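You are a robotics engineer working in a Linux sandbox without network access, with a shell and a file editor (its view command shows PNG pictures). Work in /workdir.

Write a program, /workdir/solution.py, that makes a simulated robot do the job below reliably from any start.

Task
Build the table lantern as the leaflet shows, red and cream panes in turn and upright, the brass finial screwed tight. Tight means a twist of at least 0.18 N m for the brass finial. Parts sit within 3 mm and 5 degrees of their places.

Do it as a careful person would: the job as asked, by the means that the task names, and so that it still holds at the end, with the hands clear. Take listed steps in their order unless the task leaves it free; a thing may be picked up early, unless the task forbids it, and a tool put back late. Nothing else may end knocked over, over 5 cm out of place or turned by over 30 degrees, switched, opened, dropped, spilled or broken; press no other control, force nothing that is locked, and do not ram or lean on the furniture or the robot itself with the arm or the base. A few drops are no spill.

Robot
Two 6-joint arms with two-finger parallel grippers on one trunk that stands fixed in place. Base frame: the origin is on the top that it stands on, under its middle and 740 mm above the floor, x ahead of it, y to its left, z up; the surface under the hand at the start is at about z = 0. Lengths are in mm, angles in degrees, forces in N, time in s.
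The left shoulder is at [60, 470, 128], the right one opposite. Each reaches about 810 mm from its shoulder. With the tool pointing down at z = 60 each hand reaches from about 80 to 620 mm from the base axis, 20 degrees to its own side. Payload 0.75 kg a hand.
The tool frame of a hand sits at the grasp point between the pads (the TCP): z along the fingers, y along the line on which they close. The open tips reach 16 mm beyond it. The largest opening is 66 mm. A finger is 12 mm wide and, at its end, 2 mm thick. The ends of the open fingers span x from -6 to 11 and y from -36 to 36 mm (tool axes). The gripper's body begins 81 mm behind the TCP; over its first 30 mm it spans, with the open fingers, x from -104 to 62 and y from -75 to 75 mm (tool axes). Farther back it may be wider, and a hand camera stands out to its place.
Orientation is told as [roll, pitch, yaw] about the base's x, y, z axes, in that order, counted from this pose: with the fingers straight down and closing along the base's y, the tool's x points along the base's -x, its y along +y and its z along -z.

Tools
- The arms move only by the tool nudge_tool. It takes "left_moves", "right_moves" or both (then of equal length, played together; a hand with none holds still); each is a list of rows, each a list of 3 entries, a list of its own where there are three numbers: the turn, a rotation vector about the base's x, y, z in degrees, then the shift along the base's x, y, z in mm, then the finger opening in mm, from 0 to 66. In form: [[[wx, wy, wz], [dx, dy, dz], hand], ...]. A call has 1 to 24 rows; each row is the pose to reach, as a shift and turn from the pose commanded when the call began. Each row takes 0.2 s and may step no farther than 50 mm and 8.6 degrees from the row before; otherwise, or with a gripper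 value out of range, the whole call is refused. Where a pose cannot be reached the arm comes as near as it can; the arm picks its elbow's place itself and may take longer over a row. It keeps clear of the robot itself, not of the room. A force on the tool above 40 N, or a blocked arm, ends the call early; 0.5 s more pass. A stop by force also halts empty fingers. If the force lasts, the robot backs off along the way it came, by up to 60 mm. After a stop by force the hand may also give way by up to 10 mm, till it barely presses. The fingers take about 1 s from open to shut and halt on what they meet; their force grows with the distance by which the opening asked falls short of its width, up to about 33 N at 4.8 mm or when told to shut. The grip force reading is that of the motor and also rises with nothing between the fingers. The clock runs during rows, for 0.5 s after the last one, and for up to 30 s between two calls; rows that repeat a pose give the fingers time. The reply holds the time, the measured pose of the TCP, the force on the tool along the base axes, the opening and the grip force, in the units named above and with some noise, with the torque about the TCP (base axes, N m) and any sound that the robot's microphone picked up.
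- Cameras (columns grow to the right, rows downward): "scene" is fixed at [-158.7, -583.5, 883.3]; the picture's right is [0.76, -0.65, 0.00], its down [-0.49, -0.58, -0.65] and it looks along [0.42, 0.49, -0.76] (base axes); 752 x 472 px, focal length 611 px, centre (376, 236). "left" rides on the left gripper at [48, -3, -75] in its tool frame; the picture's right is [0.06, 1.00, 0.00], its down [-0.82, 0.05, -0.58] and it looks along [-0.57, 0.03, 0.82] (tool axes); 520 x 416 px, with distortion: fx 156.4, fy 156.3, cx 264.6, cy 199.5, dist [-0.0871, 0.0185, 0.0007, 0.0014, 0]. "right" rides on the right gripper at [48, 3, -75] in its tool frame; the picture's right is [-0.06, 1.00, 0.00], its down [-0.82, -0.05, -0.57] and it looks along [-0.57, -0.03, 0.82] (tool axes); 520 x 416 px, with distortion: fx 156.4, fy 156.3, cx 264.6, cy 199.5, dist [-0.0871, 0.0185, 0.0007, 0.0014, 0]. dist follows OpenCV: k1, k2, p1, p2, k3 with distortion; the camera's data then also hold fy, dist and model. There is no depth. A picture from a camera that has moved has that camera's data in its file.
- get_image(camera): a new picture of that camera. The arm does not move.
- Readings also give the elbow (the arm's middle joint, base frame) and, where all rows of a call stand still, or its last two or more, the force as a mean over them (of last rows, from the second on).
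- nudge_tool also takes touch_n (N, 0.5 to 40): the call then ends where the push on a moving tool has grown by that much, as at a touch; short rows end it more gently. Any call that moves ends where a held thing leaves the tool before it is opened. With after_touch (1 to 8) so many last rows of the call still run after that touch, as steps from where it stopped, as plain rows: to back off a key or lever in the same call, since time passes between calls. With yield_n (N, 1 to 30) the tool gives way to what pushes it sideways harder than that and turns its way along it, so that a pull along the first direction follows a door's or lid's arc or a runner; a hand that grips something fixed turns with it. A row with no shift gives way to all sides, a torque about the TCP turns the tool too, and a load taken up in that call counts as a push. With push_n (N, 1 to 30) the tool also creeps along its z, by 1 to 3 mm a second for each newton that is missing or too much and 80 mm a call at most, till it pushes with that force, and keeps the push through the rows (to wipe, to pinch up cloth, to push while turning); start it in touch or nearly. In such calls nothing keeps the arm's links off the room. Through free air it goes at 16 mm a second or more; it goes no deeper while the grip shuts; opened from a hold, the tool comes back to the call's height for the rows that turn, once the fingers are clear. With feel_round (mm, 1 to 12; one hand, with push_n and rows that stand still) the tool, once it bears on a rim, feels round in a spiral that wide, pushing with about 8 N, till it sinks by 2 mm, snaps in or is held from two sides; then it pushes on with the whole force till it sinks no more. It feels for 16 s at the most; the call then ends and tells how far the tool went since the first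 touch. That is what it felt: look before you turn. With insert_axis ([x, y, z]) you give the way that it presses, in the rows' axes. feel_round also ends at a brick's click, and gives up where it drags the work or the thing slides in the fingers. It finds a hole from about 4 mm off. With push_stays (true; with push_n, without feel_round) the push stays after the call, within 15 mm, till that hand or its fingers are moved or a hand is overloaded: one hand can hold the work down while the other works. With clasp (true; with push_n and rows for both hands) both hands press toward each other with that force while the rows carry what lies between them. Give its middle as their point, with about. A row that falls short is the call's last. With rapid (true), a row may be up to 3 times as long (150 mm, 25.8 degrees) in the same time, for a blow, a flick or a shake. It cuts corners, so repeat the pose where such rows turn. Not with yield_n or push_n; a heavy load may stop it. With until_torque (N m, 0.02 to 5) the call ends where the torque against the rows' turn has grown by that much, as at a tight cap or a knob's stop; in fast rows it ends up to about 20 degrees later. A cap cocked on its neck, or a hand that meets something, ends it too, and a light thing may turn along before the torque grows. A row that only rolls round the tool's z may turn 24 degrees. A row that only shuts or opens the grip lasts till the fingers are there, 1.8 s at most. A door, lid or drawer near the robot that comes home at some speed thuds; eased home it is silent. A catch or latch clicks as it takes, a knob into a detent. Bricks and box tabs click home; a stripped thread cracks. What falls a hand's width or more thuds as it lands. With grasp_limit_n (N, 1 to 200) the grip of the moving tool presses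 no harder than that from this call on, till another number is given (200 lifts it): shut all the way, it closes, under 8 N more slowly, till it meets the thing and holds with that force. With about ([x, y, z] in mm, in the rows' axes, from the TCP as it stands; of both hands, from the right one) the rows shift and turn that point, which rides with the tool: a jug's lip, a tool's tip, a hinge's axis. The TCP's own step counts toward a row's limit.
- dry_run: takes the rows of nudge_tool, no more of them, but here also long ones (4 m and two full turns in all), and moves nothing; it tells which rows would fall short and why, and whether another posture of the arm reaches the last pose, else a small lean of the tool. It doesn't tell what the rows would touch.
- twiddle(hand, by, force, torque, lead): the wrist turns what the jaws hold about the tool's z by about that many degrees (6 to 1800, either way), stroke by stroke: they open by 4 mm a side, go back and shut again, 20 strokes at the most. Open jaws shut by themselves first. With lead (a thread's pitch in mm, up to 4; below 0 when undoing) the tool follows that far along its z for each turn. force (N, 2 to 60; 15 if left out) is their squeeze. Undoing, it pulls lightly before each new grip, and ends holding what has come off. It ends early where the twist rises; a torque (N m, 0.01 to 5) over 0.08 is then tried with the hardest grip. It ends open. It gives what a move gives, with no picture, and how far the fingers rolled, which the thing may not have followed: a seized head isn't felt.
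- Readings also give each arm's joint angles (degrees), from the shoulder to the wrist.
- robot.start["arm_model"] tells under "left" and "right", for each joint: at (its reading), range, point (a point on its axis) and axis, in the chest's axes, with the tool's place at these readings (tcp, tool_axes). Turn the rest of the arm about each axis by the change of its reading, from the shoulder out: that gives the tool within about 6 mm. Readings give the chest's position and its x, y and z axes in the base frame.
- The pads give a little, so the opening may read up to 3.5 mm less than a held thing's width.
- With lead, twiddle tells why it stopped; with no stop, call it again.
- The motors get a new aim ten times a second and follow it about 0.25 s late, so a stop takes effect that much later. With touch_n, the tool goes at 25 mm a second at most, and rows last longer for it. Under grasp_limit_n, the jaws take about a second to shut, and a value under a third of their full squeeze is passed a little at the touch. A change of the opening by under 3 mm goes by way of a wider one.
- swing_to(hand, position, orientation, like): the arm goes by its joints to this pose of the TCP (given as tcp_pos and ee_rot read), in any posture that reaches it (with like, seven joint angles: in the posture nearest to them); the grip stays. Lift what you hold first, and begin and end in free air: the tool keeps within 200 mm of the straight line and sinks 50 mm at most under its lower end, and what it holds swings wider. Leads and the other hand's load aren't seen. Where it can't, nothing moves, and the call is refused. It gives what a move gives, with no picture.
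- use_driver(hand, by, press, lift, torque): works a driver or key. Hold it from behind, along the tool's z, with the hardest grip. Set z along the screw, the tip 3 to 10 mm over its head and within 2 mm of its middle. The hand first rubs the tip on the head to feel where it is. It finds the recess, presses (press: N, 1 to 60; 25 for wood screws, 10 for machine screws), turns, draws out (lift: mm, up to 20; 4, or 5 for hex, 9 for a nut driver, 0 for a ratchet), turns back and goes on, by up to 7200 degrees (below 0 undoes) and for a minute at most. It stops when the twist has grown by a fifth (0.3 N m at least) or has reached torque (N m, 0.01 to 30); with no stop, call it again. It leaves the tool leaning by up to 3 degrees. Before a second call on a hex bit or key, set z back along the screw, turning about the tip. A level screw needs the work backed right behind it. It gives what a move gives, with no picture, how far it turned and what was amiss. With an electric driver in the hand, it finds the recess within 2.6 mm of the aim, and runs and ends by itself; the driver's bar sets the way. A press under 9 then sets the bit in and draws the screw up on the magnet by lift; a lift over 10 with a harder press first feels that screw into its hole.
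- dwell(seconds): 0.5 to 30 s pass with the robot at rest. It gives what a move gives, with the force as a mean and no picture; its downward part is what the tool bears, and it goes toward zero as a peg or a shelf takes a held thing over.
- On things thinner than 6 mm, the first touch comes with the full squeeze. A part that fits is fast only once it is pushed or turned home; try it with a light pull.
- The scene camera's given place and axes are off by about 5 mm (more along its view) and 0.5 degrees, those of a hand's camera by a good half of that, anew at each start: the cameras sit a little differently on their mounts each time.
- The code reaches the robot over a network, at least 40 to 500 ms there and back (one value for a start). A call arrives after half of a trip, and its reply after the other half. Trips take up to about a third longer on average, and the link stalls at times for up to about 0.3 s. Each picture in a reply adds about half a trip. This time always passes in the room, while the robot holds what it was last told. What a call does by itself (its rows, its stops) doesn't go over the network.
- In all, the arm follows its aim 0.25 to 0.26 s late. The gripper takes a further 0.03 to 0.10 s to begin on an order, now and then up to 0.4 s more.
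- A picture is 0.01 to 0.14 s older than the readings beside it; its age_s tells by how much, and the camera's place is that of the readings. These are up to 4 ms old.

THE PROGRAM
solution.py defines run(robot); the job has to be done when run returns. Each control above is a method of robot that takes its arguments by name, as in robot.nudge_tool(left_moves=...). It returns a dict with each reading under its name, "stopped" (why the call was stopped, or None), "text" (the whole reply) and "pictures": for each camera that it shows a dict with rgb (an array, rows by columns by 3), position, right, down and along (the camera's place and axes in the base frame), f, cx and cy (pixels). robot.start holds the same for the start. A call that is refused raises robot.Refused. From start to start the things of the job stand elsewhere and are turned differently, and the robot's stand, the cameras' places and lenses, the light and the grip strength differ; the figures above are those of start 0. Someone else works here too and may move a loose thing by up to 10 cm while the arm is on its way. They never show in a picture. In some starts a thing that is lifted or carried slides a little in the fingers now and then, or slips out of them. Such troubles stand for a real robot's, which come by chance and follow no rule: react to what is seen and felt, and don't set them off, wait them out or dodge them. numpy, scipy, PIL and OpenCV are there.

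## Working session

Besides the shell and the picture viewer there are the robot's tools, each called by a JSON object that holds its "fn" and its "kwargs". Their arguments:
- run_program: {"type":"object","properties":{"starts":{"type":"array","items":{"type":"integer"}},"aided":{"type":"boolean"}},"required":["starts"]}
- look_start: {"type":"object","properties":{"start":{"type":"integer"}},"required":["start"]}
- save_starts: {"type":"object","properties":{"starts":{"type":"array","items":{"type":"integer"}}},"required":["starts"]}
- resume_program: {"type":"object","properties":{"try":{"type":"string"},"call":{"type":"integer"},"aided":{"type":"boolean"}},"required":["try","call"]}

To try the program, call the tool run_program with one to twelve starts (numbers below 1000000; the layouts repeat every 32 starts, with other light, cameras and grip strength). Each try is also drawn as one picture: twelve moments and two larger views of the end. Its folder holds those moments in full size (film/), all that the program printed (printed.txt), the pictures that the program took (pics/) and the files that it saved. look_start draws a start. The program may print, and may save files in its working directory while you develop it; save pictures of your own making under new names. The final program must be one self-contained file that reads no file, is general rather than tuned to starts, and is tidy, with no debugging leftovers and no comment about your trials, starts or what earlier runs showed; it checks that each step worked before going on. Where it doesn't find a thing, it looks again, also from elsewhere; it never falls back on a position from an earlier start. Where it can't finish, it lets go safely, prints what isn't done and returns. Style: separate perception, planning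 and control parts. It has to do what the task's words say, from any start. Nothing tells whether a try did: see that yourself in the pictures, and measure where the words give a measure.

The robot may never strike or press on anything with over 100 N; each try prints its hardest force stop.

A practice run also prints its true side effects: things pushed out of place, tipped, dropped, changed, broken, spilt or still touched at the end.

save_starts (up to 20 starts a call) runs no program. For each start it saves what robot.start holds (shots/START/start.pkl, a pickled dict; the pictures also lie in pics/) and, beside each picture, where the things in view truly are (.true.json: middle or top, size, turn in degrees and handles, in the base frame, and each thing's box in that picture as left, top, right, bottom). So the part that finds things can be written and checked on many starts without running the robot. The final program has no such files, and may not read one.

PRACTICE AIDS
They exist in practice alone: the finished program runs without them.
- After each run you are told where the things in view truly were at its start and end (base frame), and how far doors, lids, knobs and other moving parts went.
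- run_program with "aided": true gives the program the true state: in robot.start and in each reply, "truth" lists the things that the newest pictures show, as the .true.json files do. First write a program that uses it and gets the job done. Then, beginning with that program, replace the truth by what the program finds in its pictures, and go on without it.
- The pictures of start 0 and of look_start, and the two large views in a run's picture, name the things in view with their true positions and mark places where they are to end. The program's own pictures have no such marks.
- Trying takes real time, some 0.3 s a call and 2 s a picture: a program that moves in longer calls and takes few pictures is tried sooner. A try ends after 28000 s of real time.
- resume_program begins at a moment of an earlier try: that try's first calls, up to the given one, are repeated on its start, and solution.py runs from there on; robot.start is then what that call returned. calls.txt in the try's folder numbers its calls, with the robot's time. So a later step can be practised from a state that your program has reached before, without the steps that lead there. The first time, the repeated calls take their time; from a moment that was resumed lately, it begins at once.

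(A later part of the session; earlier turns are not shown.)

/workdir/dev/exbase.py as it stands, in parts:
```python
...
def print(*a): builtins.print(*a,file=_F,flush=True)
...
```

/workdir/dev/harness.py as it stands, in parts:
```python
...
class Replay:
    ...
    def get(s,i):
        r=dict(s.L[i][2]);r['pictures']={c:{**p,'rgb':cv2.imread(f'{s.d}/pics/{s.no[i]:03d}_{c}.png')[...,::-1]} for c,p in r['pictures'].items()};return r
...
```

```bash
cd /workdir; cat src/10_geometry.py src/15_chain.py src/20_shapes.py src/27_hand.py src/45_bench.py
```

```text
# ======================================================================================
# Geometry
# ======================================================================================

X, Y, Z = np.eye(3)
FINGERS_DOWN = np.diag([-1.0, 1.0, -1.0, 1.0])
norm = np.linalg.norm


def unit(v):
    v = np.asarray(v, float)
    return v / np.maximum(norm(v, axis=-1, keepdims=True), 1e-12)


def wrap(angle, period=360.0):
    return (angle + period / 2) % period - period / 2


def heading(v):
    return float(np.degrees(np.arctan2(v[1], v[0])))


def polar(radius, angle, z=0.0):
    return np.array([radius * np.cos(np.radians(angle)), radius * np.sin(np.radians(angle)), z])


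def rotation(vector):
    return cv2.Rodrigues(np.radians(np.asarray(vector, float)))[0]


def rotation_vector(matrix):
    return np.degrees(cv2.Rodrigues(np.ascontiguousarray(matrix[:3, :3]))[0].ravel())


def pose(position=(0, 0, 0), turn=(0, 0, 0)):
    matrix = np.eye(4)
    matrix[:3, :3] = rotation(turn)
    matrix[:3, 3] = position
    return matrix


def level(position=(0, 0, 0), yaw=0.0):
    return pose(position, (0, 0, yaw))


def raised(frame, height):
    return level((0, 0, height)) @ frame


def inverse(frame):
    matrix = np.eye(4)
    matrix[:3, :3] = frame[:3, :3].T
    matrix[:3, 3] = -frame[:3, :3].T @ frame[:3, 3]
    return matrix


def carry(frame, points):
    return np.asarray(points, float) @ frame[:3, :3].T + frame[:3, 3]


def nudged(frame, step):
    """The frame turned about its own origin by step[:3] and shifted by step[3:], in the outer axes."""
    matrix = frame.copy()
    matrix[:3, :3] = rotation(step[:3]) @ frame[:3, :3]
    matrix[:3, 3] += step[3:]
    return matrix


def step_between(start, end):
    """The step for which nudged(start, step) is end."""
    return np.r_[rotation_vector(end[:3, :3] @ start[:3, :3].T), end[:3, 3] - start[:3, 3]]


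def yaw_of(frame):
    return heading(frame[:3, 0])


def tilt_of(frame):
    return float(np.degrees(np.arccos(np.clip(frame[2, 2], -1, 1))))


def turn_onto(a, b):
    """The smallest rotation vector that takes direction a to direction b."""
    axis = np.cross(a, b)
    return unit(axis) * np.degrees(np.arctan2(norm(axis), np.dot(a, b)))


def upright(frame, z=0.0):
    return level((*frame[:2, 3], z), yaw_of(frame))


def pointing(position, yaw, tilt=0.0):
    """A tool pose with the fingers down, then tilted to point along yaw."""
    return level(position, yaw) @ pose(turn=-tilt * Y) @ FINGERS_DOWN


class Chain:
    """The kinematics of one arm: waist, shoulder, elbow, forearm roll, wrist pitch and tool roll."""

    JOINTS = [0, 1, 3, 4, 5, 6]

    def __init__(self, start, hand):
        model = start["arm_model"][hand]
        shoulder, elbow, wrist = np.array(model["point"])[[1, 3, 5]]
        self.shoulder = shoulder + start["chest position"]
        self.upper, self.fore, self.hand = norm(elbow - shoulder), norm(wrist - elbow), norm(model["tcp"] - wrist)
        outward = (elbow - shoulder) @ polar(1, heading(wrist - shoulder))
        self.crook = heading([elbow[2] - shoulder[2], outward]) - model["at"][1]
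        self.limits = np.array(model["range"])[self.JOINTS]

    def forward(self, joints):
        waist = rotation(-joints[0] * Z)
        forearm = waist @ rotation((joints[1] + joints[2]) * Y)
        tool = np.eye(4)
        tool[:3, :3] = forearm @ rotation(-joints[3] * Z) @ rotation(joints[4] * Y) @ rotation(-joints[5] * Z)
        elbow = self.shoulder + self.upper * waist @ rotation((joints[1] + self.crook) * Y)[:, 2]
        tool[:3, 3] = elbow + self.fore * forearm[:, 2] + self.hand * tool[:3, 2]
        return tool

    def solve(self, tool):
        """The joint angles, elbow up, for this pose; the arm is stretched toward a pose out of reach."""
        wrist = tool[:3, 3] - self.hand * tool[:3, 2] - self.shoulder
        a, b = self.upper, self.fore
        span = np.clip(norm(wrist), abs(a - b) + 1, a + b)
        lift, bend = np.degrees(np.arccos(np.clip([(a * a + span * span - b * b) / (2 * a * span),
                                                   (span * span - a * a - b * b) / (2 * a * b)], -1, 1)))
        waist = -heading(wrist)
        shoulder = heading([wrist[2], norm(wrist[:2])]) - lift - self.crook
        elbow = bend + self.crook
        rest = (rotation(-waist * Z) @ rotation((shoulder + elbow) * Y)).T @ tool[:3, :3]
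        return np.array([waist, shoulder, elbow, -heading(rest[:, 2]), tilt_of(rest),
                         -heading([-rest[2, 0], rest[2, 1]])])

    def slopes(self, joints, point):
        """How a point that rides with the tool turns and shifts for one degree of each joint."""
        here = self.forward(joints) @ level(point)
        return np.column_stack([step_between(here, self.forward(joints + 0.1 * e) @ level(point)) / 0.1
                                for e in np.eye(6)])
# ======================================================================================
# Perception: models of the parts
# ======================================================================================

FACES = 14


def hexagon(radius, z):
    return np.array([polar(radius, a, z) for a in range(0, 360, 60)])


def rectangle(length, width, z):
    return np.array([(sx * length / 2, sy * width / 2, z) for sx, sy in ((1, 1), (-1, 1), (-1, -1), (1, -1))])


class Shape:
    """A part as a camera sees it: samples along its edges, and convex solids that hide them.

    A sample is a point, its stretch of edge and a shade. Seen from above, outlines run anticlockwise;
    the shade is 1 where the inside is the darker side, -1 where it is the lighter, 0 for either.
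    """

    def __init__(self):
        self.fixed = np.zeros((0, 7))
        self.girths = np.zeros((0, 5))
        self.solids = np.zeros((0, FACES, 4))
        self.skin = np.zeros((0, 3))

    def _add(self, points, tangents, shade):
        self.fixed = np.vstack([self.fixed, np.c_[points, tangents, np.full(len(points), shade)]])
        return self

    def line(self, a, b, count, shade=0):
        a, b = np.asarray(a, float), np.asarray(b, float)
        share = (np.arange(count)[:, None] + 0.75) / (count + 0.5)
        return self._add(a + share * (b - a), np.tile((b - a) / count, (count, 1)), shade)

    def outline(self, corners, counts, shade=0):
        for a, b, count in zip(corners, np.roll(corners, -1, 0), np.resize(counts, len(corners))):
            self.line(a, b, count, shade)
        return self

    def circle(self, centre, radius, count, shade=0):
        spokes = np.array([polar(1, a) for a in np.arange(count) * 360 / count])
        return self._add(centre + radius * spokes, np.cross(Z, spokes) * 2 * np.pi * radius / count, shade)

    def flank(self, low, high, count, shade=0):
        """The outline of a cone round the z axis between two (radius, z) pairs."""
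        share = (np.arange(count)[:, None] + 0.75) / (count + 0.5)
        rings = np.array(low) + share * np.subtract(high, low)
        wider, taller = np.subtract(high, low)
        rest = np.tile([wider / taller, taller / count, shade], (count, 1))
        self.girths = np.vstack([self.girths, np.c_[rings, rest]])
        return self

    def prism(self, corners, bottom, inset=0.3):
        """A solid that reaches from a level convex outline down to z = bottom."""
        normals = unit(np.cross(np.roll(corners, -1, 0) - corners, Z))
        planes = np.vstack([np.c_[normals, (normals * corners).sum(1)], [*Z, corners[0][2]], [*-Z, -bottom]])
        planes[:, 3] -= inset
        self.solids = np.concatenate([self.solids, np.resize(planes, (1, FACES, 4))])
        rim = np.vstack([np.linspace(a, b, 1 + int(norm(b - a) / 14), endpoint=False)
                         for a, b in zip(corners, np.roll(corners, -1, 0))])
        heights = np.linspace(bottom, corners[0][2], 2 + int((corners[0][2] - bottom) / 40))
        self.skin = np.vstack([self.skin, *(rim * (1, 1, 0) + z * Z for z in heights)])
        return self

    def drum(self, radius, bottom, top):
        return self.prism(np.array([polar(radius, a, top) for a in range(0, 360, 30)]), bottom)

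    def samples(self, eye):
        """All samples for a camera at this place in the part's own frame."""
        if not len(self.girths):
            return self.fixed
        radius, z, slope, rise, shade = self.girths.T
        cosine = (radius + slope * (eye[2] - z)) / max(np.hypot(eye[0], eye[1]), 1e-6)
        found = [self.fixed]
        for side in (1, -1):
            angle = np.arctan2(eye[1], eye[0]) + side * np.arccos(np.clip(cosine, -1, 1))
            c, s = np.cos(angle), np.sin(angle)
            tangents = side * rise[:, None] * np.c_[slope * c, slope * s, np.ones_like(c)]
            found.append(np.c_[radius * c, radius * s, z, tangents, shade][np.abs(cosine) < 0.95])
        return np.vstack(found)

    def gaps(self, frame, points):
        """The distances on the table from many points to the first solid, with the part at this frame."""
        sides = self.solids[0][self.solids[0][:, 2] == 0]
        return (carry(inverse(upright(frame)), points) @ sides[:, :3].T - sides[:, 3]).max(-1)

    def hides(self, eye, points):
        """Which of the points lie behind the solids, all in the part's own frame."""
        if not len(self.solids):
            return np.zeros(len(points), bool)
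        room = (self.solids[..., 3] - self.solids[..., :3] @ eye)[..., None]
        rate = self.solids[..., :3] @ (points - eye).T + 1e-9
        crossing = room / rate
        enter = np.where(rate < 0, crossing, 0).max(1)
        leave = np.where(rate > 0, crossing, 1).min(1)
        return (np.maximum(enter, 0) < np.minimum(leave, 1)).any(0)
# Edges of one finger in the tool frame, with y counted outward from its pad: front, tip, back, window.
FINGER_EDGES = np.array([[(9.27, 3.38, 12.21), (19.82, 26.44, -40.84)], [(9.17, -0.1, 15.0), (1.48, -0.1, 15.21)],
                         [(-2.84, 0.45, 10.21), (-26.44, 6.97, -54.81)], [(8.18, 4.53, -30.59), (11.16, 6.39, -46.7)],
                         [(18.54, 7.44, -56.24), (5.98, 7.27, -56.32)]])


def finger_edges(width, side):
    return (FINGER_EDGES + width / 2 * Y) * (1, side, 1)


def fingers_shape(width):
    shape = Shape()
    for a, b in np.vstack([finger_edges(width, 1), finger_edges(width, -1)]):
        shape.line(a, b, 14)
    return shape


@functools.cache
def hand_skin(opening):
    """Points on the gripper in the tool frame, each with the room that it needs round it."""
    points = []
    for z in range(15, -70, -6):
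        back, front = max(1.5 - 0.8 * (15 - z), -3 - 0.36 * (10 - z)), 9.2 + 0.2 * (15 - z)
        for y in (opening / 2, opening / 2 + 2 + 0.43 * min(15 - z, 58)):
            across = np.linspace(back, front, 2 + int((front - back) / 10))
            points += [(x, side * y, z, 0.06 * (15 - z)) for x in across for side in (1, -1)]
    for low, high in (((-104, -75, -111), (62, 75, -81)), ((-125, -40, -160), (45, 40, -95)),
                      ((30, -24, -110), (80, 24, -64))):
        axes = [np.linspace(a, b, 2 + int((b - a) / step)) for a, b, step in zip(low, high, (17, 17, 35))]
        points += [(x, y, z, 8) for x in axes[0] for y in axes[1] for z in axes[2]]
    return np.array(points, float)
# ======================================================================================
# Perception: keeping track of the things
# ======================================================================================

STANDING_SPREAD = np.array([0.3, 0.3, 3, 4, 4, 0.8])
MEMBER_SPREAD = np.array([1, 1, 1, 1, 1, 0.6])
HELD_SPREAD = np.array([0.5, 1.2, 1.0, 1.0, 0.4, 1.2])
PLAIN = 0.3  # The least quality of a fit that counts as seeing the thing.


def spin_free(kind, spread):
    """The spread, without a turn about the axis for a round thing."""
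    return spread * (1, 1, 0.01 if kind.period == ROUND else 1, 1, 1, 1)


class Bench:
    """All the things of the job, and where they were last seen."""

    def __init__(self, shoulders):
        self.things = []
        self.leaflet = None
        self.fixtures = [(Shape().drum(55, 0, 55).drum(38, 0, 100), np.eye(4)),
                         (Shape().drum(25, 0, 600), pose(60 * Z, -15 * Y)),
                         *((Shape().drum(105, 0, 20), level(shoulder * (1, 1, 0))) for shoulder in shoulders)]

    def all(self, kind):
        return [thing for thing in self.things if thing.kind is kind]

    def one(self, kind):
        return next(iter(self.all(kind)), None)

    def held_by(self, holder):
        return [thing for thing in self.things if thing.holder is holder]

    def loose(self):
        return self.held_by(None)

    def bodies(self, *without):
        return [(thing.kind.shape, thing.frame) for thing in self.things if thing not in without]

    def obstacles(self, *without):
        """The bodies, the robot's mast and pedestals, and the leaflet."""
        leaflet = [] if self.leaflet is None else [(LEAFLET, pose(self.leaflet, 15 * Y))]
        return [*self.bodies(*without), *self.fixtures, *leaflet]

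    def gaps(self, points, thing):
        """The distances on the table from many points to the nearest obstacle other than a thing."""
        without = [other for other in self.things if other is thing or other.holder]
        return functools.reduce(np.minimum, (shape.gaps(frame, points) for shape, frame in self.obstacles(*without)))

    def group(self, thing):
        """A thing and all that sits in it, as (shape, seat) pairs."""
        return [(thing.kind.shape, np.eye(4))] + [(member.kind.shape, member.seat) for member in self.held_by(thing)]

    def track(self, view, thing, span=8):
        """Follows a thing that stands on the table or sits in another from where it was; tells if it is seen."""
        root = thing.holder or thing
        members = self.held_by(root)
        spread = spin_free(root.kind, STANDING_SPREAD)
        fit = seek(view, self.group(root), [upright(root.frame)], spread, span, self.bodies(root, *members))
        dbg('track', root.kind.name, fit.quality, len(fit.support), step_between(root.frame, fit.frame)); keep(view, fit)  #DBG
        if fit.quality < PLAIN or fit.extent < 25:
            return False
        root.seat = fit.frame
        if members:
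            spread = STANDING_SPREAD / (2, 2, 8, 8, 8, 2) if thing is root else spin_free(thing.kind, MEMBER_SPREAD)
            fit = fit_group(view, [(thing.kind.shape, np.eye(4))], thing.frame, spread, self.bodies(thing), (3, 2, 1.5))
            dbg('  own', thing.kind.name, fit.quality, len(fit.support), fit.x); keep(view, fit)  #DBG
            if fit.quality >= PLAIN:
                thing.seat = fit.frame if thing is root else inverse(root.frame) @ fit.frame
        return True

    def track_held(self, view, thing):
        """Measures how a thing sits in the fingers, where it may have slid or swung; tells if it is seen there."""
        pad, back = thing.holder.frame @ level(thing.kind.pad), inverse(view.pose)
        group, screens = [(thing.kind.shape, inverse(pad) @ thing.frame)], self.bodies(thing)
        slipped = [pad @ pose(slide * Z, swing * Y) for slide in range(-12, 16, 3) for swing in range(-9, 10, 3)]
        slipped.sort(key=lambda frame: -best_shift(edge_maps(view), Edges(view, placed(group, back @ frame)), 0)[1])
        trials = [(0, pad, HELD_SPREAD / 4), (0.03, pad, HELD_SPREAD)]
        trials += [(0.12, frame, HELD_SPREAD) for frame in slipped[:2]]
        fits = [(fit_group(view, group, frame, spread, screens, (3, 2, 1.5)), doubt) for doubt, frame, spread in trials]
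        if thing.kind is PANE:
            fits = [(fit, doubt * 100) for fit, doubt in fits]
        fit = max(fits, key=lambda entry: entry[0].total - 0.2 * entry[0].extent - entry[1] * fits[0][0].extent)[0]
        dbg('held', thing.kind.name, np.array([f.quality for f, _ in fits]), len(fit.support), step_between(np.eye(4), inverse(pad) @ fit.frame)); keep(view, fit)  #DBG
        if fit.quality < PLAIN:
            return False
        thing.seat = inverse(thing.holder.frame) @ fit.frame @ group[0][1]
        return True
```

```bash
cd /workdir; cat src/30_fit.py src/35_calibration.py
```

```text
# ======================================================================================
# Perception: pictures and the fitting of models to their edges
# ======================================================================================

class View:
    """One picture, with its camera's lens and pose. 'clear' marks the pixels that the robot doesn't cover."""

    def __init__(self, picture):
        self.rgb = picture["rgb"]  #DBG
        self.smooth = cv2.GaussianBlur(np.asarray(picture["rgb"], np.float32), (0, 0), 0.6)
        self.focal = np.array([picture["f"], picture.get("fy", picture["f"])], float)
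        self.centre = np.array([picture["cx"], picture["cy"]], float)
        self.dist = np.array(picture.get("dist", np.zeros(5)), float)
        u, _, vt = np.linalg.svd(np.column_stack([picture["right"], picture["down"], picture["along"]]))
        self.pose = level(picture["position"])
        self.pose[:3, :3] = u @ vt
        self.clear = np.zeros(self.smooth.shape[:2], bool)
        self.clear[3:-3, 3:-3] = True

    def project(self, points):
        """Pixels of points given in the camera's frame."""
        depth = np.maximum(points[..., 2], 0.25 * np.hypot(points[..., 0], points[..., 1]) + 1e-6)
        x, y = points[..., 0] / depth, points[..., 1] / depth
        k1, k2, p1, p2, k3 = self.dist
        r2 = x * x + y * y
        gain = 1 + r2 * (k1 + r2 * (k2 + r2 * k3))
        u = x * gain + 2 * p1 * x * y + p2 * (r2 + 2 * x * x)
        v = y * gain + 2 * p2 * x * y + p1 * (r2 + 2 * y * y)
        return np.stack([u, v], -1) * self.focal + self.centre

    def rays(self, pixels):
        """Directions in the camera's frame through these pixels."""
        flat = ((np.asarray(pixels, float) - self.centre) / self.focal).reshape(-1, 1, 2)
        ideal = cv2.undistortPointsIter(flat, np.eye(3), self.dist, None, None, (cv2.TERM_CRITERIA_COUNT, 30, 0))
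        return unit(np.c_[ideal[:, 0], np.ones(len(ideal))])

    def shows(self, pixels):
        rows = np.clip(np.rint(pixels[..., 1]), 0, self.clear.shape[0] - 1).astype(int)
        columns = np.clip(np.rint(pixels[..., 0]), 0, self.clear.shape[1] - 1).astype(int)
        return self.clear[rows, columns]

    def colours(self, pixels, image=None):
        """The smoothed picture, or another image of its size, at a 2-d array of pixels."""
        return cv2.remap(self.smooth if image is None else image, pixels.astype(np.float32), None,
                         cv2.INTER_LINEAR, borderMode=cv2.BORDER_REPLICATE)


class Edges:
    """The visible edge samples of some (shape, pose in the camera's frame) pairs."""

    def __init__(self, view, bodies, screens=()):
        self.view = view
        rows, owners = [], []
        for index, (shape, frame) in enumerate(bodies):
            own = shape.samples(inverse(frame)[:3, 3])
            rows.append(np.c_[own[:, :3], carry(frame, own[:, :3]), own[:, 3:6] @ frame[:3, :3].T, own[:, 6]])
            owners.append(np.full(len(own), index))
        rows, owners = np.vstack(rows), np.concatenate(owners)
        pixels = view.project(rows[:, 3:6])
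        keep = view.shows(pixels) & (rows[:, 5] > 5)
        for shape, frame in [*bodies, *screens]:
            back = inverse(frame)
            keep[keep] = ~shape.hides(back[:3, 3], carry(back, rows[keep, 3:6]))
        rows = rows[keep]
        self.kept, self.owners, self.pixels = keep, owners[keep], pixels[keep]
        self.local, self.points, self.shades = rows[:, :3], rows[:, 3:6], rows[:, 9]
        stretches = (view.project(rows[:, 3:6] + 0.02 * rows[:, 6:9]) - self.pixels) / 0.02
        self.tangents, self.weights = unit(stretches), np.minimum(norm(stretches, axis=1) / 1.5, 1)
        self.normals = np.c_[-self.tangents[:, 1], self.tangents[:, 0]]

    def __len__(self):
        return len(self.pixels)

    def moved(self, bodies):
        """How far each sample goes along its normal when the bodies take these poses."""
        frames = np.array([frame for _, frame in bodies])[self.owners]
        points = np.einsum("nij,nj->ni", frames[:, :3, :3], self.local) + frames[:, :3, 3]
        return ((self.view.project(points) - self.pixels) * self.normals).sum(1)

    def search(self, reach):
        """For each sample, the distance to the likeliest edge along its normal and that edge's clarity (0 to 1)."""
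        offsets = np.arange(-reach - 1.5, reach + 1.6, 0.5)
        track = self.pixels[:, None] + offsets[None, :, None] * self.normals[:, None]
        profile = sum(self.view.colours(track + k * self.tangents[:, None]) for k in (-1, 0, 1)) / 3
        change = profile[:, 2:] - profile[:, :-2]
        size = norm(change, axis=2)
        contrast = size / (2.5 + 0.05 * profile[:, 1:-1].mean(2))
        contrast[change.sum(2) * self.shades[:, None] < 0] = 0
        before, middle, after = size[:, :-2], size[:, 1:-1], size[:, 2:]
        squared = contrast[:, 1:-1] ** 2
        clarity = np.where((middle >= before) & (middle > after) & (squared > 0.5), squared / (squared + 4), 0)
        offsets = offsets[2:-2]
        best = (clarity * np.exp(-(offsets / reach) ** 2)).argmax(1)
        at = np.arange(len(best)), best
        curve = np.minimum(before[at] - 2 * middle[at] + after[at], -1e-6)
        return offsets[best] + np.clip(0.25 * (before[at] - after[at]) / curve, -0.25, 0.25), clarity[at]


class Fit:
    """Fits place(x), a list of (shape, pose in the camera's frame), to the picture's edges.

    x is expected near zero, with the given spread (standard deviations, or a covariance).
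    """

    def __init__(self, view, place, spread, start=None, screens=(), reaches=(5, 3, 2, 1.5)):
        spread = np.asarray(spread, float)
        prior = np.diag(spread ** -2.0) if spread.ndim == 1 else np.linalg.inv(spread)
        self.x = np.zeros(len(spread)) if start is None else np.array(start, float)
        self.information = np.zeros_like(prior)
        for reach in reaches:
            edges = Edges(view, place(self.x), screens)
            if len(edges) < 6:
                break
            self._improve(edges, place, prior, reach)
        self.bodies = place(self.x)
        self.edges = Edges(view, self.bodies, screens)
        self.support = np.zeros(0)
        if len(self.edges):
            gap, clarity = self.edges.search(2)
            self.support = clarity * np.exp(-(gap / 1.2) ** 2)
        self.total, self.extent = float(self.support @ self.edges.weights), float(self.edges.weights.sum())
        self.quality = self.total / max(self.extent, 20)
        self.covariance = np.linalg.inv(self.information + prior)

    def _improve(self, edges, place, prior, reach):
        gap, clarity = edges.search(reach)
        slopes = np.column_stack([edges.moved(place(self.x + 0.02 * e)) / 0.02 for e in np.eye(len(self.x))])
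        step = np.zeros(len(self.x))
        for scale in np.geomspace(reach, max(0.25 * reach, 0.6), 5):
            weight = edges.weights * clarity / (1 + ((gap - slopes @ step) / scale) ** 2) ** 1.5
            self.information = slopes.T @ (slopes * weight[:, None])
            step = np.linalg.solve(self.information + prior, slopes.T @ (weight * gap) - prior @ self.x)
        self.x = self.x + step


@functools.lru_cache(maxsize=2)
def edge_maps(view):
    """Edge clarity for eight directions of the normal, spread out a little."""
    gx = cv2.Sobel(view.smooth, cv2.CV_32F, 1, 0, scale=0.125)
    gy = cv2.Sobel(view.smooth, cv2.CV_32F, 0, 1, scale=0.125)
    xx, yy, xy = (gx * gx).sum(2), (gy * gy).sum(2), (gx * gy).sum(2)
    squared = (xx + yy) / (2.5 + 0.05 * view.smooth.mean(2)) ** 2
    maps = []
    for angle in np.arange(8) * np.pi / 8:
        c, s = float(np.cos(angle)), float(np.sin(angle))
        share = (c * c * xx + 2 * c * s * xy + s * s * yy) / (xx + yy + 1e-6)
        maps.append(cv2.GaussianBlur(squared / (squared + 8) * (share * share) ** 2, (0, 0), 1.5) * view.clear)
    return np.array(maps)


def best_shift(maps, edges, span):
    """The shift in pixels, up to span, that lays most samples on edges of their direction, and the mean score."""
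    if len(edges) < 6:
        return np.zeros(2), 0.0
    direction = np.rint(np.arctan2(edges.normals[:, 1], edges.normals[:, 0]) * 8 / np.pi).astype(int) % 8
    score = np.zeros((2 * span + 1, 2 * span + 1), np.float32)
    for d, (u, v) in zip(direction, np.rint(edges.pixels).astype(int)):
        top, left = max(span - v, 0), max(span - u, 0)
        window = maps[d, v - span + top:v + span + 1, u - span + left:u + span + 1]
        score[top:top + window.shape[0], left:left + window.shape[1]] += window
    row, column = np.unravel_index(score.argmax(), score.shape)
    return np.array([column - span, row - span], float), float(score.max() / max(len(edges), 20))


def placed(group, frame):
    return [(shape, frame @ seat) for shape, seat in group]


def fit_group(view, group, frame, spread, screens=(), reaches=(5, 3, 2, 1.5), start=None):
    """The Fit of (shape, seat) pairs that move together about a frame, with that frame as it is found.

    Frames are in the base's axes here, and spread is about the frame's own.
    """
    back = inverse(view.pose)
    fit = Fit(view, lambda x: placed(group, back @ frame @ pose(x[3:], x[:3])), spread, start,
              placed(screens, back), reaches)
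    fit.frame = frame @ pose(fit.x[3:], fit.x[:3])
    return fit


def seek(view, group, guesses, spread, span, screens=(), keep=3):
    """The best fit_group within span pixels of any of some rough frames."""
    maps, back = edge_maps(view), inverse(view.pose)
    ranked = []
    for guess in guesses:
        edges = Edges(view, placed(group, back @ guess), placed(screens, back))
        shift, score = best_shift(maps, edges, span)
        if score > 0:
            middle = edges.points.mean(0)
            ray = view.pose[:3, :3] @ view.rays([view.project(middle) + shift])[0]
            before = view.pose[:3, :3] @ middle
            guess = level(ray * before[2] / min(ray[2], -0.1) - before) @ guess
        ranked.append((score, guess))
    ranked.sort(key=lambda entry: -entry[0])
    starts = [guesses[0]] + [guess for _, guess in ranked[:keep]]
    return max((fit_group(view, group, guess, spread, screens, (5, 4, 3, 2, 1.5)) for guess in starts),
               key=lambda fit: fit.quality)


# ======================================================================================
# Perception: where a hand and its camera truly are
# ======================================================================================

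class Calibration:
    """Corrects one arm's readings. Its errors are six joint offsets and a small step at the tool."""

    SPREAD = np.array([0.8, 0.8, 0.8, 2, 2, 3.5, 0.25, 0.25, 0.25, 0.8, 0.6, 1.2])
    MOUNT_SPREAD = np.array([0.3, 0.3, 0.3, 3, 3, 3])
    SIGHTING_NOISE = np.diag([0.12, 0.12, 0.12, 0.25, 0.25, 0.25]) ** 2

    def __init__(self, chain, view, rigging, width):
        self.chain, self.errors, self.sightings = chain, np.zeros(12), []
        fingers = fingers_shape(width)
        starts = np.c_[np.zeros((9, 3)), np.vstack([np.zeros(3), 3 * np.eye(3), -3 * np.eye(3), 7 * Z, -7 * Z])]
        fits = [Fit(view, lambda x: [(fingers, inverse(nudged(rigging, x)))], self.MOUNT_SPREAD, start,
                    reaches=(14, 10, 6, 3, 2)) for start in starts]
        self.mount = nudged(rigging, max(fits, key=lambda fit: fit.quality).x)

    def tool(self, joints, errors=None):
        errors = self.errors if errors is None else errors
        return self.chain.forward(joints + errors[:6]) @ pose(errors[9:], errors[6:9])

    def camera(self, joints):
        return self.tool(joints) @ self.mount

    def joints(self, tool):
        return self.chain.solve(tool @ inverse(pose(self.errors[9:], self.errors[6:9]))) - self.errors[:6]

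    def mask_fingers(self, view, width):
        covered = np.zeros(view.clear.shape, np.uint8)
        for side in (1, -1):
            front, tip, back = view.project(carry(inverse(self.mount), finger_edges(width, side)[:3]))
            knuckle = front[0] + 0.2 * (front[1] - front[0])
            border = view.centre[0] + side * 400
            corners = [front[0], *tip, *back, (back[1][0], 600), (border, 600), (border, knuckle[1]), knuckle]
            cv2.fillPoly(covered, [np.rint(corners).astype(np.int32)], 1)
        view.clear &= cv2.dilate(covered, np.ones((7, 7))) == 0

    def learn(self, joints, seen, covariance):
        """Takes in a sighting, in the camera's frame, of a thing that stands level on the table.

        Sightings are grouped; a new group begins where the thing has plainly been moved.
        """
        weight = np.linalg.inv(np.linalg.cholesky(covariance + self.SIGHTING_NOISE))
        last = [self.tool(group[-1][0]) @ group[-1][1] for group in self.sightings[-1:]]
        if not last or norm((self.camera(joints) @ seen - last[0])[:2, 3]) > 25:
            self.sightings.append([])
        self.sightings[-1].append((joints, self.mount @ seen, weight))
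        for _ in range(2):
            information, pull = np.diag(self.SPREAD ** -2), -self.errors * self.SPREAD ** -2
            for group in self.sightings:
                slopes, gaps = self._equations(group)
                information, pull = information + slopes.T @ slopes, pull - slopes.T @ gaps
            self.errors = self.errors + np.linalg.solve(information, pull)

    def _equations(self, group):
        """Linear equations for the errors, with the thing's own unknown place taken out."""
        frames = [self.tool(joints) @ seen for joints, seen, _ in group]
        place = level(frames[-1][:3, 3] * (1, 1, 0), yaw_of(frames[-1]))
        rows = []
        for frame, (joints, seen, weight) in zip(frames, group):
            slopes = [step_between(np.eye(4), inverse(frame) @ self.tool(joints, self.errors + 0.1 * e) @ seen) / 0.1
                      for e in np.eye(12)]
            gap = step_between(np.eye(4), inverse(place) @ frame)
            rows.append(weight @ np.column_stack([*slopes, gap, np.eye(6)[:, 2:5]]))
        rows, trust = np.array(rows), np.ones(len(rows))
        for _ in range(2):
            own, free = np.split((rows * trust[:, None, None]).reshape(-1, 16), [13], axis=1)
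            own = own - free @ np.linalg.lstsq(free, own, rcond=None)[0]
            slopes, gaps = own[:, :12], own[:, 12]
            rest = gaps - slopes @ np.linalg.solve(slopes.T @ slopes + np.diag(self.SPREAD ** -2), slopes.T @ gaps)
            trust = (1 + (rest.reshape(-1, 6) ** 2).sum(1) / 15) ** -0.5
        return slopes, gaps
```

```bash
cd /workdir; cat src/48_find.py src/50_plan.py
```

```text
# ======================================================================================
# Perception: finding things anywhere on the table
# ======================================================================================

# At what height each kind shows best from above, and its tint: weights of lightness, redness and yellowness.
LOOKS = {BASE: (16, (0, 4, -3)), ROOF: (16, (0, -4, 0)), CROWN: (16, (0, 8, -4)), PANE_RACK: (16, (0, 2, 5)),
         POST_RACK: (16, (0, 2, 5)), FINIAL: (16, (0, 0, 1.6)), SHADE: (66, (-0.3, 0, 3)), CANDLE: (38, (2.5, 0, 5))}
SURVEY_SPREAD = np.array([0.5, 0.5, 5, 8, 8, 1.5])
ROUGH_SPREAD = np.array([4, 4, 5, 15, 15, 10])
FOUND = 0.38  # The least mean quality, over several views, that counts as finding a thing.


class TopView:
    """The table from above, put together from views; it is sharp for whatever is at a chosen height."""

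    CELL = 3.0

    def __init__(self, views):
        self.views, self.layers = views, {}
        axes = np.arange(-170, 720, self.CELL), np.arange(-600, 690, self.CELL), [0]
        self.grid = np.stack(np.meshgrid(*axes), -1)[:, :, 0].astype(np.float32)

    def tints(self, height):
        """Lightness, redness and yellowness against the table, dark where no view reaches."""
        if height not in self.layers:
            total, weights = 0, 1e-4
            for view in self.views:
                rays = self.grid + height * Z - view.pose[:3, 3]
                pixels, distance = view.project(rays @ view.pose[:3, :3]), norm(rays, axis=2)
                margin = np.minimum(cv2.distanceTransform(view.clear.astype(np.uint8), cv2.DIST_L2, 3) / 25, 1)
                weight = (view.colours(pixels, margin) * rays[..., 2] ** 2 * view.focal[0] / distance ** 3) ** 2
                colours = view.colours(pixels)
                near = colours[weight > 0.1 * weight.max()][::7]
                table = np.median(near[near.sum(1) >= np.median(near.sum(1))], 0)
                total, weights = total + colours / table * weight[..., None], weights + weight[..., None]
            mixing = [[1 / 3, 1, 0], [1 / 3, -1, 1], [1 / 3, 0, -1]]
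            self.layers[height] = (np.log(total / weights + 0.03) @ mixing).astype(np.float32)
        return self.layers[height]

    def _ring_mean(self, image, inner, outer):
        steps = np.arange(-(outer // self.CELL), outer // self.CELL + 1) * self.CELL
        distance = np.hypot(*np.meshgrid(steps, steps))
        kernel = (distance >= inner) & (distance <= outer)
        return cv2.filter2D(image, -1, kernel / kernel.sum())

    def spots(self, kind, free, count):
        """The places among the free cells where a patch of the kind's size and tint stands out most."""
        height, tint = LOOKS[kind]
        image = np.clip(self.tints(height) @ tint, -2 if tint[0] > 0 else 0, 1)
        around, square = (self._ring_mean(image ** n, kind.radius + 3, kind.radius + 13) for n in (1, 2))
        score = self._ring_mean(image, 0, 0.85 * kind.radius) - around - np.sqrt(np.abs(square - around ** 2)) / 2
        on_table = self._ring_mean(self.tints(height)[..., 0], kind.radius + 3, kind.radius + 23) > -0.9
        score[~(free & on_table)] = -1
        for _ in range(count):
            best = np.unravel_index(score.argmax(), score.shape)
            if score[best] > 0.08:
                yield float(score[best]), self.grid[best].astype(float)
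            score[norm(self.grid - self.grid[best], axis=2) < max(0.8 * kind.radius, 25)] = -1

    def leaflet(self):
        """The middle of the leaflet's foot: the nearest long straight edge across the far side of the table."""
        steps = norm(cv2.Sobel(self.tints(3), -1, 1, 0, scale=0.25) * (1, 3, 3), axis=2)
        edge = cv2.blur(cv2.dilate(np.clip(steps / 0.1 - 0.5, 0, 1), np.ones((1, 3))), (1, int(420 / self.CELL)))
        edge *= (self.grid[..., 0] > 400) * (1 - self.grid[..., 0] / 1000)
        dbg('leaflet', edge.max())  #DBG
        return self.grid[np.unravel_index(edge.argmax(), edge.shape)].astype(float)


def best_views(views, group, frame, screens, count=3):
    """The views that show most of a group, and from nearest."""
    def worth(view):
        back = inverse(view.pose)
        ray = view.pose[:3, 3] - frame[:3, 3]
        return len(Edges(view, placed(group, back @ frame), placed(screens, back))) * ray[2] / norm(ray) ** 2

    return sorted(views, key=worth, reverse=True)[:count]


def examine(views, kind, group, point, screens, rough):
    """Tries a group, turned any way, near a point; gives its mean quality over the best views, and its frame."""
    views = best_views(views, group, level(point), screens)
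    spread, span = (ROUGH_SPREAD, 25) if rough else (SURVEY_SPREAD, 4 + int(kind.radius / 10))
    guesses = [level(point, yaw) for yaw in np.arange(0, 1 if kind.period == ROUND else kind.period, 7.5)]
    fits = [seek(view, group, guesses, spin_free(kind, spread), span, screens) for view in views]
    frame = upright(max(fits, key=lambda fit: fit.total).frame)
    agreeing = [fit.quality for fit in fits if norm((fit.frame - frame)[:2, 3]) < (60 if rough else 14)
                and abs(wrap(yaw_of(fit.frame) - yaw_of(frame), kind.period)) < 15]
    dbg('  examine', kind.name, point[:2], np.array([fit.quality for fit in fits]), len(agreeing), frame[:2, 3], yaw_of(frame))  #DBG
    return sum(sorted(agreeing)[-2:]) / 2, frame


def find(top, bench, thing, rough=False):
    """Where a thing, with all that sits in it, stands on the table; None if the views don't show it."""
    members = bench.held_by(thing)
    free = bench.gaps(top.grid, thing) > 0.5 * thing.kind.radius
    group, screens = bench.group(thing), [*bench.bodies(thing, *members), *bench.fixtures]
    found = []
    for score, point in top.spots(thing.kind, free, 16 if thing.kind in SMALL else 5):
        if not found or score > 0.6 * found[0][1]:
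            quality, frame = examine(top.views, thing.kind, group, point, screens, rough)
            dbg('  spot', score, quality)  #DBG
            if quality > FOUND:
                found.append((quality + score / 4, score, frame))
    return max(found, key=lambda entry: entry[0])[2] if found else None


def pane_redness(views, bench, pane):
    """How red the faces of a pane look, over all the views that show them."""
    window = np.array([(x, 0, z) for x in range(-18, 19, 6) for z in range(26, 85, 6)])
    seen = []
    for view in views:
        eye = carry(inverse(pane.frame), view.pose[:3, 3]) - 60 * Z
        if abs(unit(eye)[1]) > 0.2 and norm(eye) < 520:
            points = carry(pane.frame, window + 2.6 * np.sign(eye[1]) * Y)
            pixels = view.project(carry(inverse(view.pose), points))
            shown = view.shows(pixels)
            for shape, frame in bench.bodies(pane):
                shown &= ~shape.hides(carry(inverse(frame), view.pose[:3, 3]), carry(inverse(frame), points))
            colours = view.colours(pixels[None])[0, shown] + 4
            seen += list(np.log(colours[:, 0] / colours[:, 1]))
    return float(np.median(seen)) if len(seen) > 10 else None


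def tell_colours(views, bench, panes):
    """Marks three of the panes as red and three as cream; tells if the views make that plain."""
    redness = [pane_redness(views, bench, pane) for pane in panes]
    dbg('redness', np.array(redness, float))  #DBG
    if None in redness or np.diff(sorted(redness))[2] < 0.2:
        return False
    for pane, value in zip(panes, redness):
        pane.colour = PANE_COLOURS[int(value < np.median(redness))]
    return True
# ======================================================================================
# Planning
# ======================================================================================

class Trouble(Exception):
    """A step cannot be planned, or has not gone as planned."""


TILTS = (0, 10, 20, 30, 40, -15, -30)
JOINT_MARGINS = np.array([(10, -10), (6, -6), (30, -8), (95, -95), (120, -4), (8, -8)])
TRAVEL_MARGIN = 14.0
UNWORKABLE = 100.0


class Room:
    """The solids that a hand has to keep clear of."""

    def __init__(self, bodies):
        self.solids = np.concatenate([shape.solids * (1, 1, 1, -1) @ inverse(frame) for shape, frame in bodies])

    def clearance(self, tool, skin, table=True):
        """The least gap, up to 30 mm, between the solids and points (x, y, z, room needed) of the tool."""
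        points = np.c_[carry(tool, skin[:, :3]), np.ones(len(skin))]
        middle, half = (points.max(0) + points.min(0)) / 2, np.ptp(points, axis=0) / 2
        near = self.solids[(self.solids @ middle - np.abs(self.solids) @ half).max(1) < 40]
        gaps = (near @ points.T).max(1).min(0, initial=40)
        return min(float(((np.minimum(gaps, points[:, 2]) if table else gaps) - skin[:, 3]).min()), 30.0)


def strain(arm, tool):
    """What a pose costs the arm: more near full stretch and at the end of the wrist's roll."""
    joints = arm.calibration.joints(tool)
    low, high = (arm.chain.limits + JOINT_MARGINS).T
    if (joints < low).any() or (joints > high).any():
        return UNWORKABLE
    return max(0.0, 55 - joints[2]) / 15 + (joints[5] / 150) ** 2


def within_reach(arm, tool):
    """The pose, with the fingers leaning outward as far as the arm needs them to."""
    axis = unit(np.cross(tool[:3, 3] - arm.chain.shoulder, Z))
    for lean in range(0, 62, 2):
        leaning = nudged(tool, np.r_[lean * axis, 0, 0, 0])
        joints = arm.calibration.joints(leaning)
        if joints[2] > 27 and joints[4] < arm.chain.limits[4, 1] - 2.5:
            return leaning
    raise Trouble(f"a place is beyond the {arm.hand} arm's reach")


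def way(arm, start, end, shares):
    """Poses on the straight line between two, turning the way that the joints can go."""
    first, last = arm.calibration.joints(start), arm.calibration.joints(end)
    for share in shares:
        between = arm.calibration.tool(first + share * (last - first))
        between[:3, 3] = start[:3, 3] + share * (end[:3, 3] - start[:3, 3])
        yield within_reach(arm, between)


def way_length(arm, start, end):
    turn = np.abs(arm.calibration.joints(end) - arm.calibration.joints(start)).max()
    return max(norm(end[:3, 3] - start[:3, 3]), 4 * turn)


def plan_route(arm, goal, skin, room):
    """Poses that lead up, across and down to the goal: as low as is clear, and straight across if possible."""
    start = arm.tool
    hub = arm.chain.shoulder * (1, 0.55, 0) + 200 * X
    roll = (arm.joints[5] + arm.calibration.joints(within_reach(arm, goal))[5]) / 2
    detour = pointing(hub, heading(hub - arm.chain.shoulder) + roll)
    (low, high), routes = sorted((start[2, 3], goal[2, 3])), []
    for corners in ([start, goal], [start, detour, goal]):
        for height in np.r_[high, np.arange(high + 15, 286, 15), np.arange(high - 20, low, -20)]:
            try:
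                across = [within_reach(arm, raised(corner, height - corner[2, 3])) for corner in corners]
                gap = min(room.clearance(tool, skin) for a, b in zip(across, across[1:])
                          for tool in way(arm, a, b, np.linspace(0, 1, 2 + int(way_length(arm, a, b) / 20))))
            except Trouble:
                continue
            if gap >= TRAVEL_MARGIN:
                return [*across, goal]
            routes.append((gap, [*across, goal]))
    gap, route = max(routes, key=lambda entry: entry[0], default=(-np.inf, None))
    if gap < min(0, room.clearance(start, skin), room.clearance(goal, skin)):
        raise Trouble(f"the {arm.hand} hand has no clear way")
    return route


@functools.cache
def grasps(kind):
    """The ways to hold a thing, as (cost, tool pose in its frame)."""
    yaws = {BASE: (0, 20, 40), CROWN: (0, 20, 40), ROOF: (0, 12, -12)}.get(kind, (0,))
    return [((tilt / 20) ** 2 + (tilt < 0), pointing(kind.grip_height * Z, yaw, tilt) @ level(-np.array(kind.pad)))
            for tilt in TILTS for yaw in yaws]


class Access:
    """For each arm and grasp, the cheapest of the turns that leave a thing at this frame looking the same."""

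    def __init__(self, arms, kind, frame, room):
        skin = hand_skin(kind.opening)
        skin = skin[skin[:, 2] < kind.pad[2] - 8]
        turns = np.arange(0, 360, kind.period)
        costs = np.full((len(arms), len(grasps(kind)), len(turns)), UNWORKABLE)
        for a, g, t in np.ndindex(costs.shape):
            tool = frame @ level(yaw=turns[t]) @ grasps(kind)[g][1]
            cost = strain(arms[a], raised(tool, 20))
            if cost < UNWORKABLE:
                gap = room.clearance(tool, skin)
                if gap > 0:
                    costs[a, g, t] = cost + 12 / (gap + 3) + grasps(kind)[g][0] / 2
        self.costs, self.turns = costs.min(2), turns[costs.argmin(2)]


@dataclass
class Transfer:
    """Which arm takes a thing, by what grasp, and how the thing is turned at its new place."""

    cost: float
    arm: object
    grasp: np.ndarray
    turn: np.ndarray


def plan_transfer(arms, kind, source, target, upright_only=False):
    """The best Transfer between two Accesses."""
    costs = (source.costs + target.costs)[:, :1 if upright_only else None]
    best = np.unravel_index(costs.argmin(), costs.shape)
    return Transfer(costs[best], arms[best[0]], level(yaw=source.turns[best]) @ grasps(kind)[best[1]][1],
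                    level(yaw=target.turns[best] - source.turns[best]))


def reach_cost(chain, points, height, along=None):
    """A rough cost of working at many points. The tool may tilt outward, or only along a given direction."""
    offset, rise = (points - chain.shoulder)[..., :2], height - chain.shoulder[2]
    distance = norm(offset, axis=-1)
    lever = distance if along is None else np.abs((offset * along[..., :2]).sum(-1))
    costs = []
    for stretch in (0, 0.5, 1):
        span = (chain.upper + chain.fore) * (0.925 + 0.05 * stretch)
        excess = (distance ** 2 + rise ** 2 + chain.hand ** 2 - span ** 2) / (2 * chain.hand)
        tilt = np.degrees(np.arctan2(lever, -rise) - np.arccos(np.clip(excess / np.hypot(lever, rise), -1, 1)))
        costs.append(stretch + np.where(excess < -rise, 0, np.where(tilt < 40, (tilt / 20) ** 2, 10)))
    return np.min(costs, 0)


def table_grid(step):
    return np.array([(x, y, 0.0) for x in range(40, 460, step) for y in range(-400, 401, step)])


def plan_site(arms, bench):
    """Where to stand the base so that the arms reach all its holes and slots with the parts that go there."""
    base, rest = bench.one(BASE), [thing for thing in bench.loose() if thing.kind is not BASE]
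    points = table_grid(10)
    points = points[(norm(points, axis=1) > 185) & (points[:, 0] < base.frame[0, 3] + 30) & (abs(points[:, 1]) < 220)]
    sites = np.array([upright(base.frame)] + [level(point, yaw) for point in points for yaw in range(0, 60, 10)])
    centres = sites[:, :3, 3]

    def carrying(thing, seat, along=False):
        frames, height = sites @ seat, thing.kind.grip_height + 30
        return np.min([np.maximum(
            reach_cost(arm.chain, thing.frame[:3, 3], height, thing.frame[:3, 0] if along else None),
            reach_cost(arm.chain, frames[:, :3, 3], seat[2, 3] + height, frames[:, :3, 0] if along else None))
            for arm in arms], 0)

    cost = 1.0 * (np.arange(len(sites)) > 0) + norm(centres - centres[0], axis=1) / 300
    cost += np.clip(215 - norm(centres, axis=1), 0, None) / 30
    cost += sum(carrying(bench.one(POST), seat) for seat in SEATS[POST]) / 2
    cost += sum(carrying(bench.one(kind), SEATS[kind][0]) for kind in (CROWN, ROOF))
    cost += 3 * np.min([reach_cost(arm.chain, centres, SEATS[FINIAL][0][2, 3] + 40) for arm in arms], 0)
    panes = [[[carrying(pane, seat, True) for seat in SEATS[PANE]] for pane in bench.all(PANE) if pane.colour == colour]
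             for colour in PANE_COLOURS]
    cost += np.min([sum(np.min([sum(pane[slot] for pane, slot in zip(alike, slots))
                                for slots in itertools.permutations(range((first + index) % 2, 6, 2))], 0)
                        for index, alike in enumerate(panes)) for first in (0, 1)], 0)
    for thing in rest:
        gaps = thing.kind.shape.gaps(thing.frame, centres) - BASE.radius
        if thing.kind in SMALL:
            cost += 1.5 * (gaps < SMALL[thing.kind])
        else:
            cost[1:] += UNWORKABLE * (gaps[1:] < 10) + np.clip(25 - gaps[1:], 0, None) / 30
    return sites[cost.argmin()]


def plan_spots(arms, bench, thing, site, count=6):
    """Free places on the table to stand a small thing on, well away from the lantern's site; the best first."""
    points = table_grid(20)
    gaps = np.min([bench.gaps(points, thing), norm(points, axis=1) - 110, norm(points - site[:3, 3], axis=1) - 150,
                   *(norm((points - arm.chain.shoulder)[:, :2], axis=1) - 170 for arm in arms)], 0)
    reach = np.array([reach_cost(arm.chain, points, 60) for arm in arms])
    fetch, deliver = (np.array([[reach_cost(arm.chain, frame[:3, 3], height)] for arm in arms])
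                      for frame, height in ((thing.frame, 60), (site, SEATS[thing.kind][0][2, 3] + 40)))
    cost = np.maximum(reach, fetch).min(0) + 3 * np.maximum(reach, deliver).min(0)
    cost += 60 / np.clip(gaps - thing.kind.radius, 0.1, 70) + norm(points - thing.frame[:3, 3], axis=1) / 800
    spots = []
    for index in np.argsort(cost):
        if gaps[index] > thing.kind.radius + 15 and all(norm(points[index] - spot[:3, 3]) > 50 for spot in spots):
            spots.append(level(points[index]))
            if len(spots) == count:
                break
    return spots
```

```bash
cd /workdir; ls runs | tail -12; cat > dev/tw.py <<'E'
import pickle,sys,glob
for d in sorted(glob.glob('/workdir/runs/'+sys.argv[1]+'*')):
    L=[]
    with open(d+'/log.pkl','rb') as f:
        while True:
            try: L.append(pickle.load(f))
            except EOFError: break
    for i,(n,k,r) in enumerate(L):
        if n=='twiddle':
            print(d,i,k,L[i-1][2].get('time_s'))
            h=k['hand']
            print('\n'.join(l for l in r['text'].split('\n') if not l.startswith(('left_' if h=='right' else 'right_','chest','truth'))) [:1200]);print('  keys',[x for x in r if not x.startswith(('left','right'))])
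E
python dev/tw.py 016_start103; python dev/tw.py 016_ | grep -v "^left\|^right\|keys\|time_s"
```

```text
015_start7
015_start9
016_start101
016_start102
016_start103
016_start104
016_start105
016_start106
016_start107
016_start108
016_start109
016_start27
/workdir/runs/016_start103 479 {'hand': 'left', 'by': 1800, 'lead': 2, 'torque': 0.25} 907.1
time_s: 970.4
left_tcp_pos: [210.2, 1.4, 178.4]
left_ee_rot: [-0.7, 0.8, 134.8]
left_ft_force: [0.6, 1.3, -0.8]
left_mean force: [-0.6, 3.2, -1.48]
left_ft_torque: [0.15, 0.07, 0.0]
left_width: 58.1
left_grasp_force: 0.0
left_joint angles: [72.6, 27.3, 0.0, 60.6, -1.0, 91.6, -152.6]
left_elbow: [117.1, 288.2, 367.0]
fingers rolled: 341.0
strokes: 7
  keys ['stopped', 'text', 'time_s', 'chest position', 'chest axes', 'fingers rolled', 'strokes', 'truth', 'pictures']
/workdir/runs/016_start101 500 {'hand': 'left', 'by': 1800, 'lead': 2, 'torque': 0.25} 878.5
stopped: the force on the tool changed by as much as was asked; the commanded pose is now the measured one
fingers rolled: 142.0
strokes: 4
/workdir/runs/016_start102 491 {'hand': 'right', 'by': 1800, 'lead': 2, 'torque': 0.25} 905.8
fingers rolled: 163.0
strokes: 5
stopped: the arm has no room for the strokes
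/workdir/runs/016_start103 479 {'hand': 'left', 'by': 1800, 'lead': 2, 'torque': 0.25} 907.1
fingers rolled: 341.0
strokes: 7
/workdir/runs/016_start104 521 {'hand': 'left', 'by': 1800, 'lead': 2, 'torque': 0.25} 919.1
fingers rolled: 331.0
strokes: 4
/workdir/runs/016_start105 500 {'hand': 'left', 'by': 1800, 'lead': 2, 'torque': 0.25} 873.0
fingers rolled: 354.0
strokes: 7
/workdir/runs/016_start106 504 {'hand': 'left', 'by': 1800, 'lead': 2, 'torque': 0.25} 921.2
fingers rolled: 292.0
strokes: 4
/workdir/runs/016_start107 519 {'hand': 'left', 'by': 1800, 'lead': 2, 'torque': 0.25} 1131.2
fingers rolled: 206.0
strokes: 5
/workdir/runs/016_start27 474 {'hand': 'left', 'by': 1800, 'lead': 2, 'torque': 0.25} 981.7
fingers rolled: 497.0
strokes: 9
```

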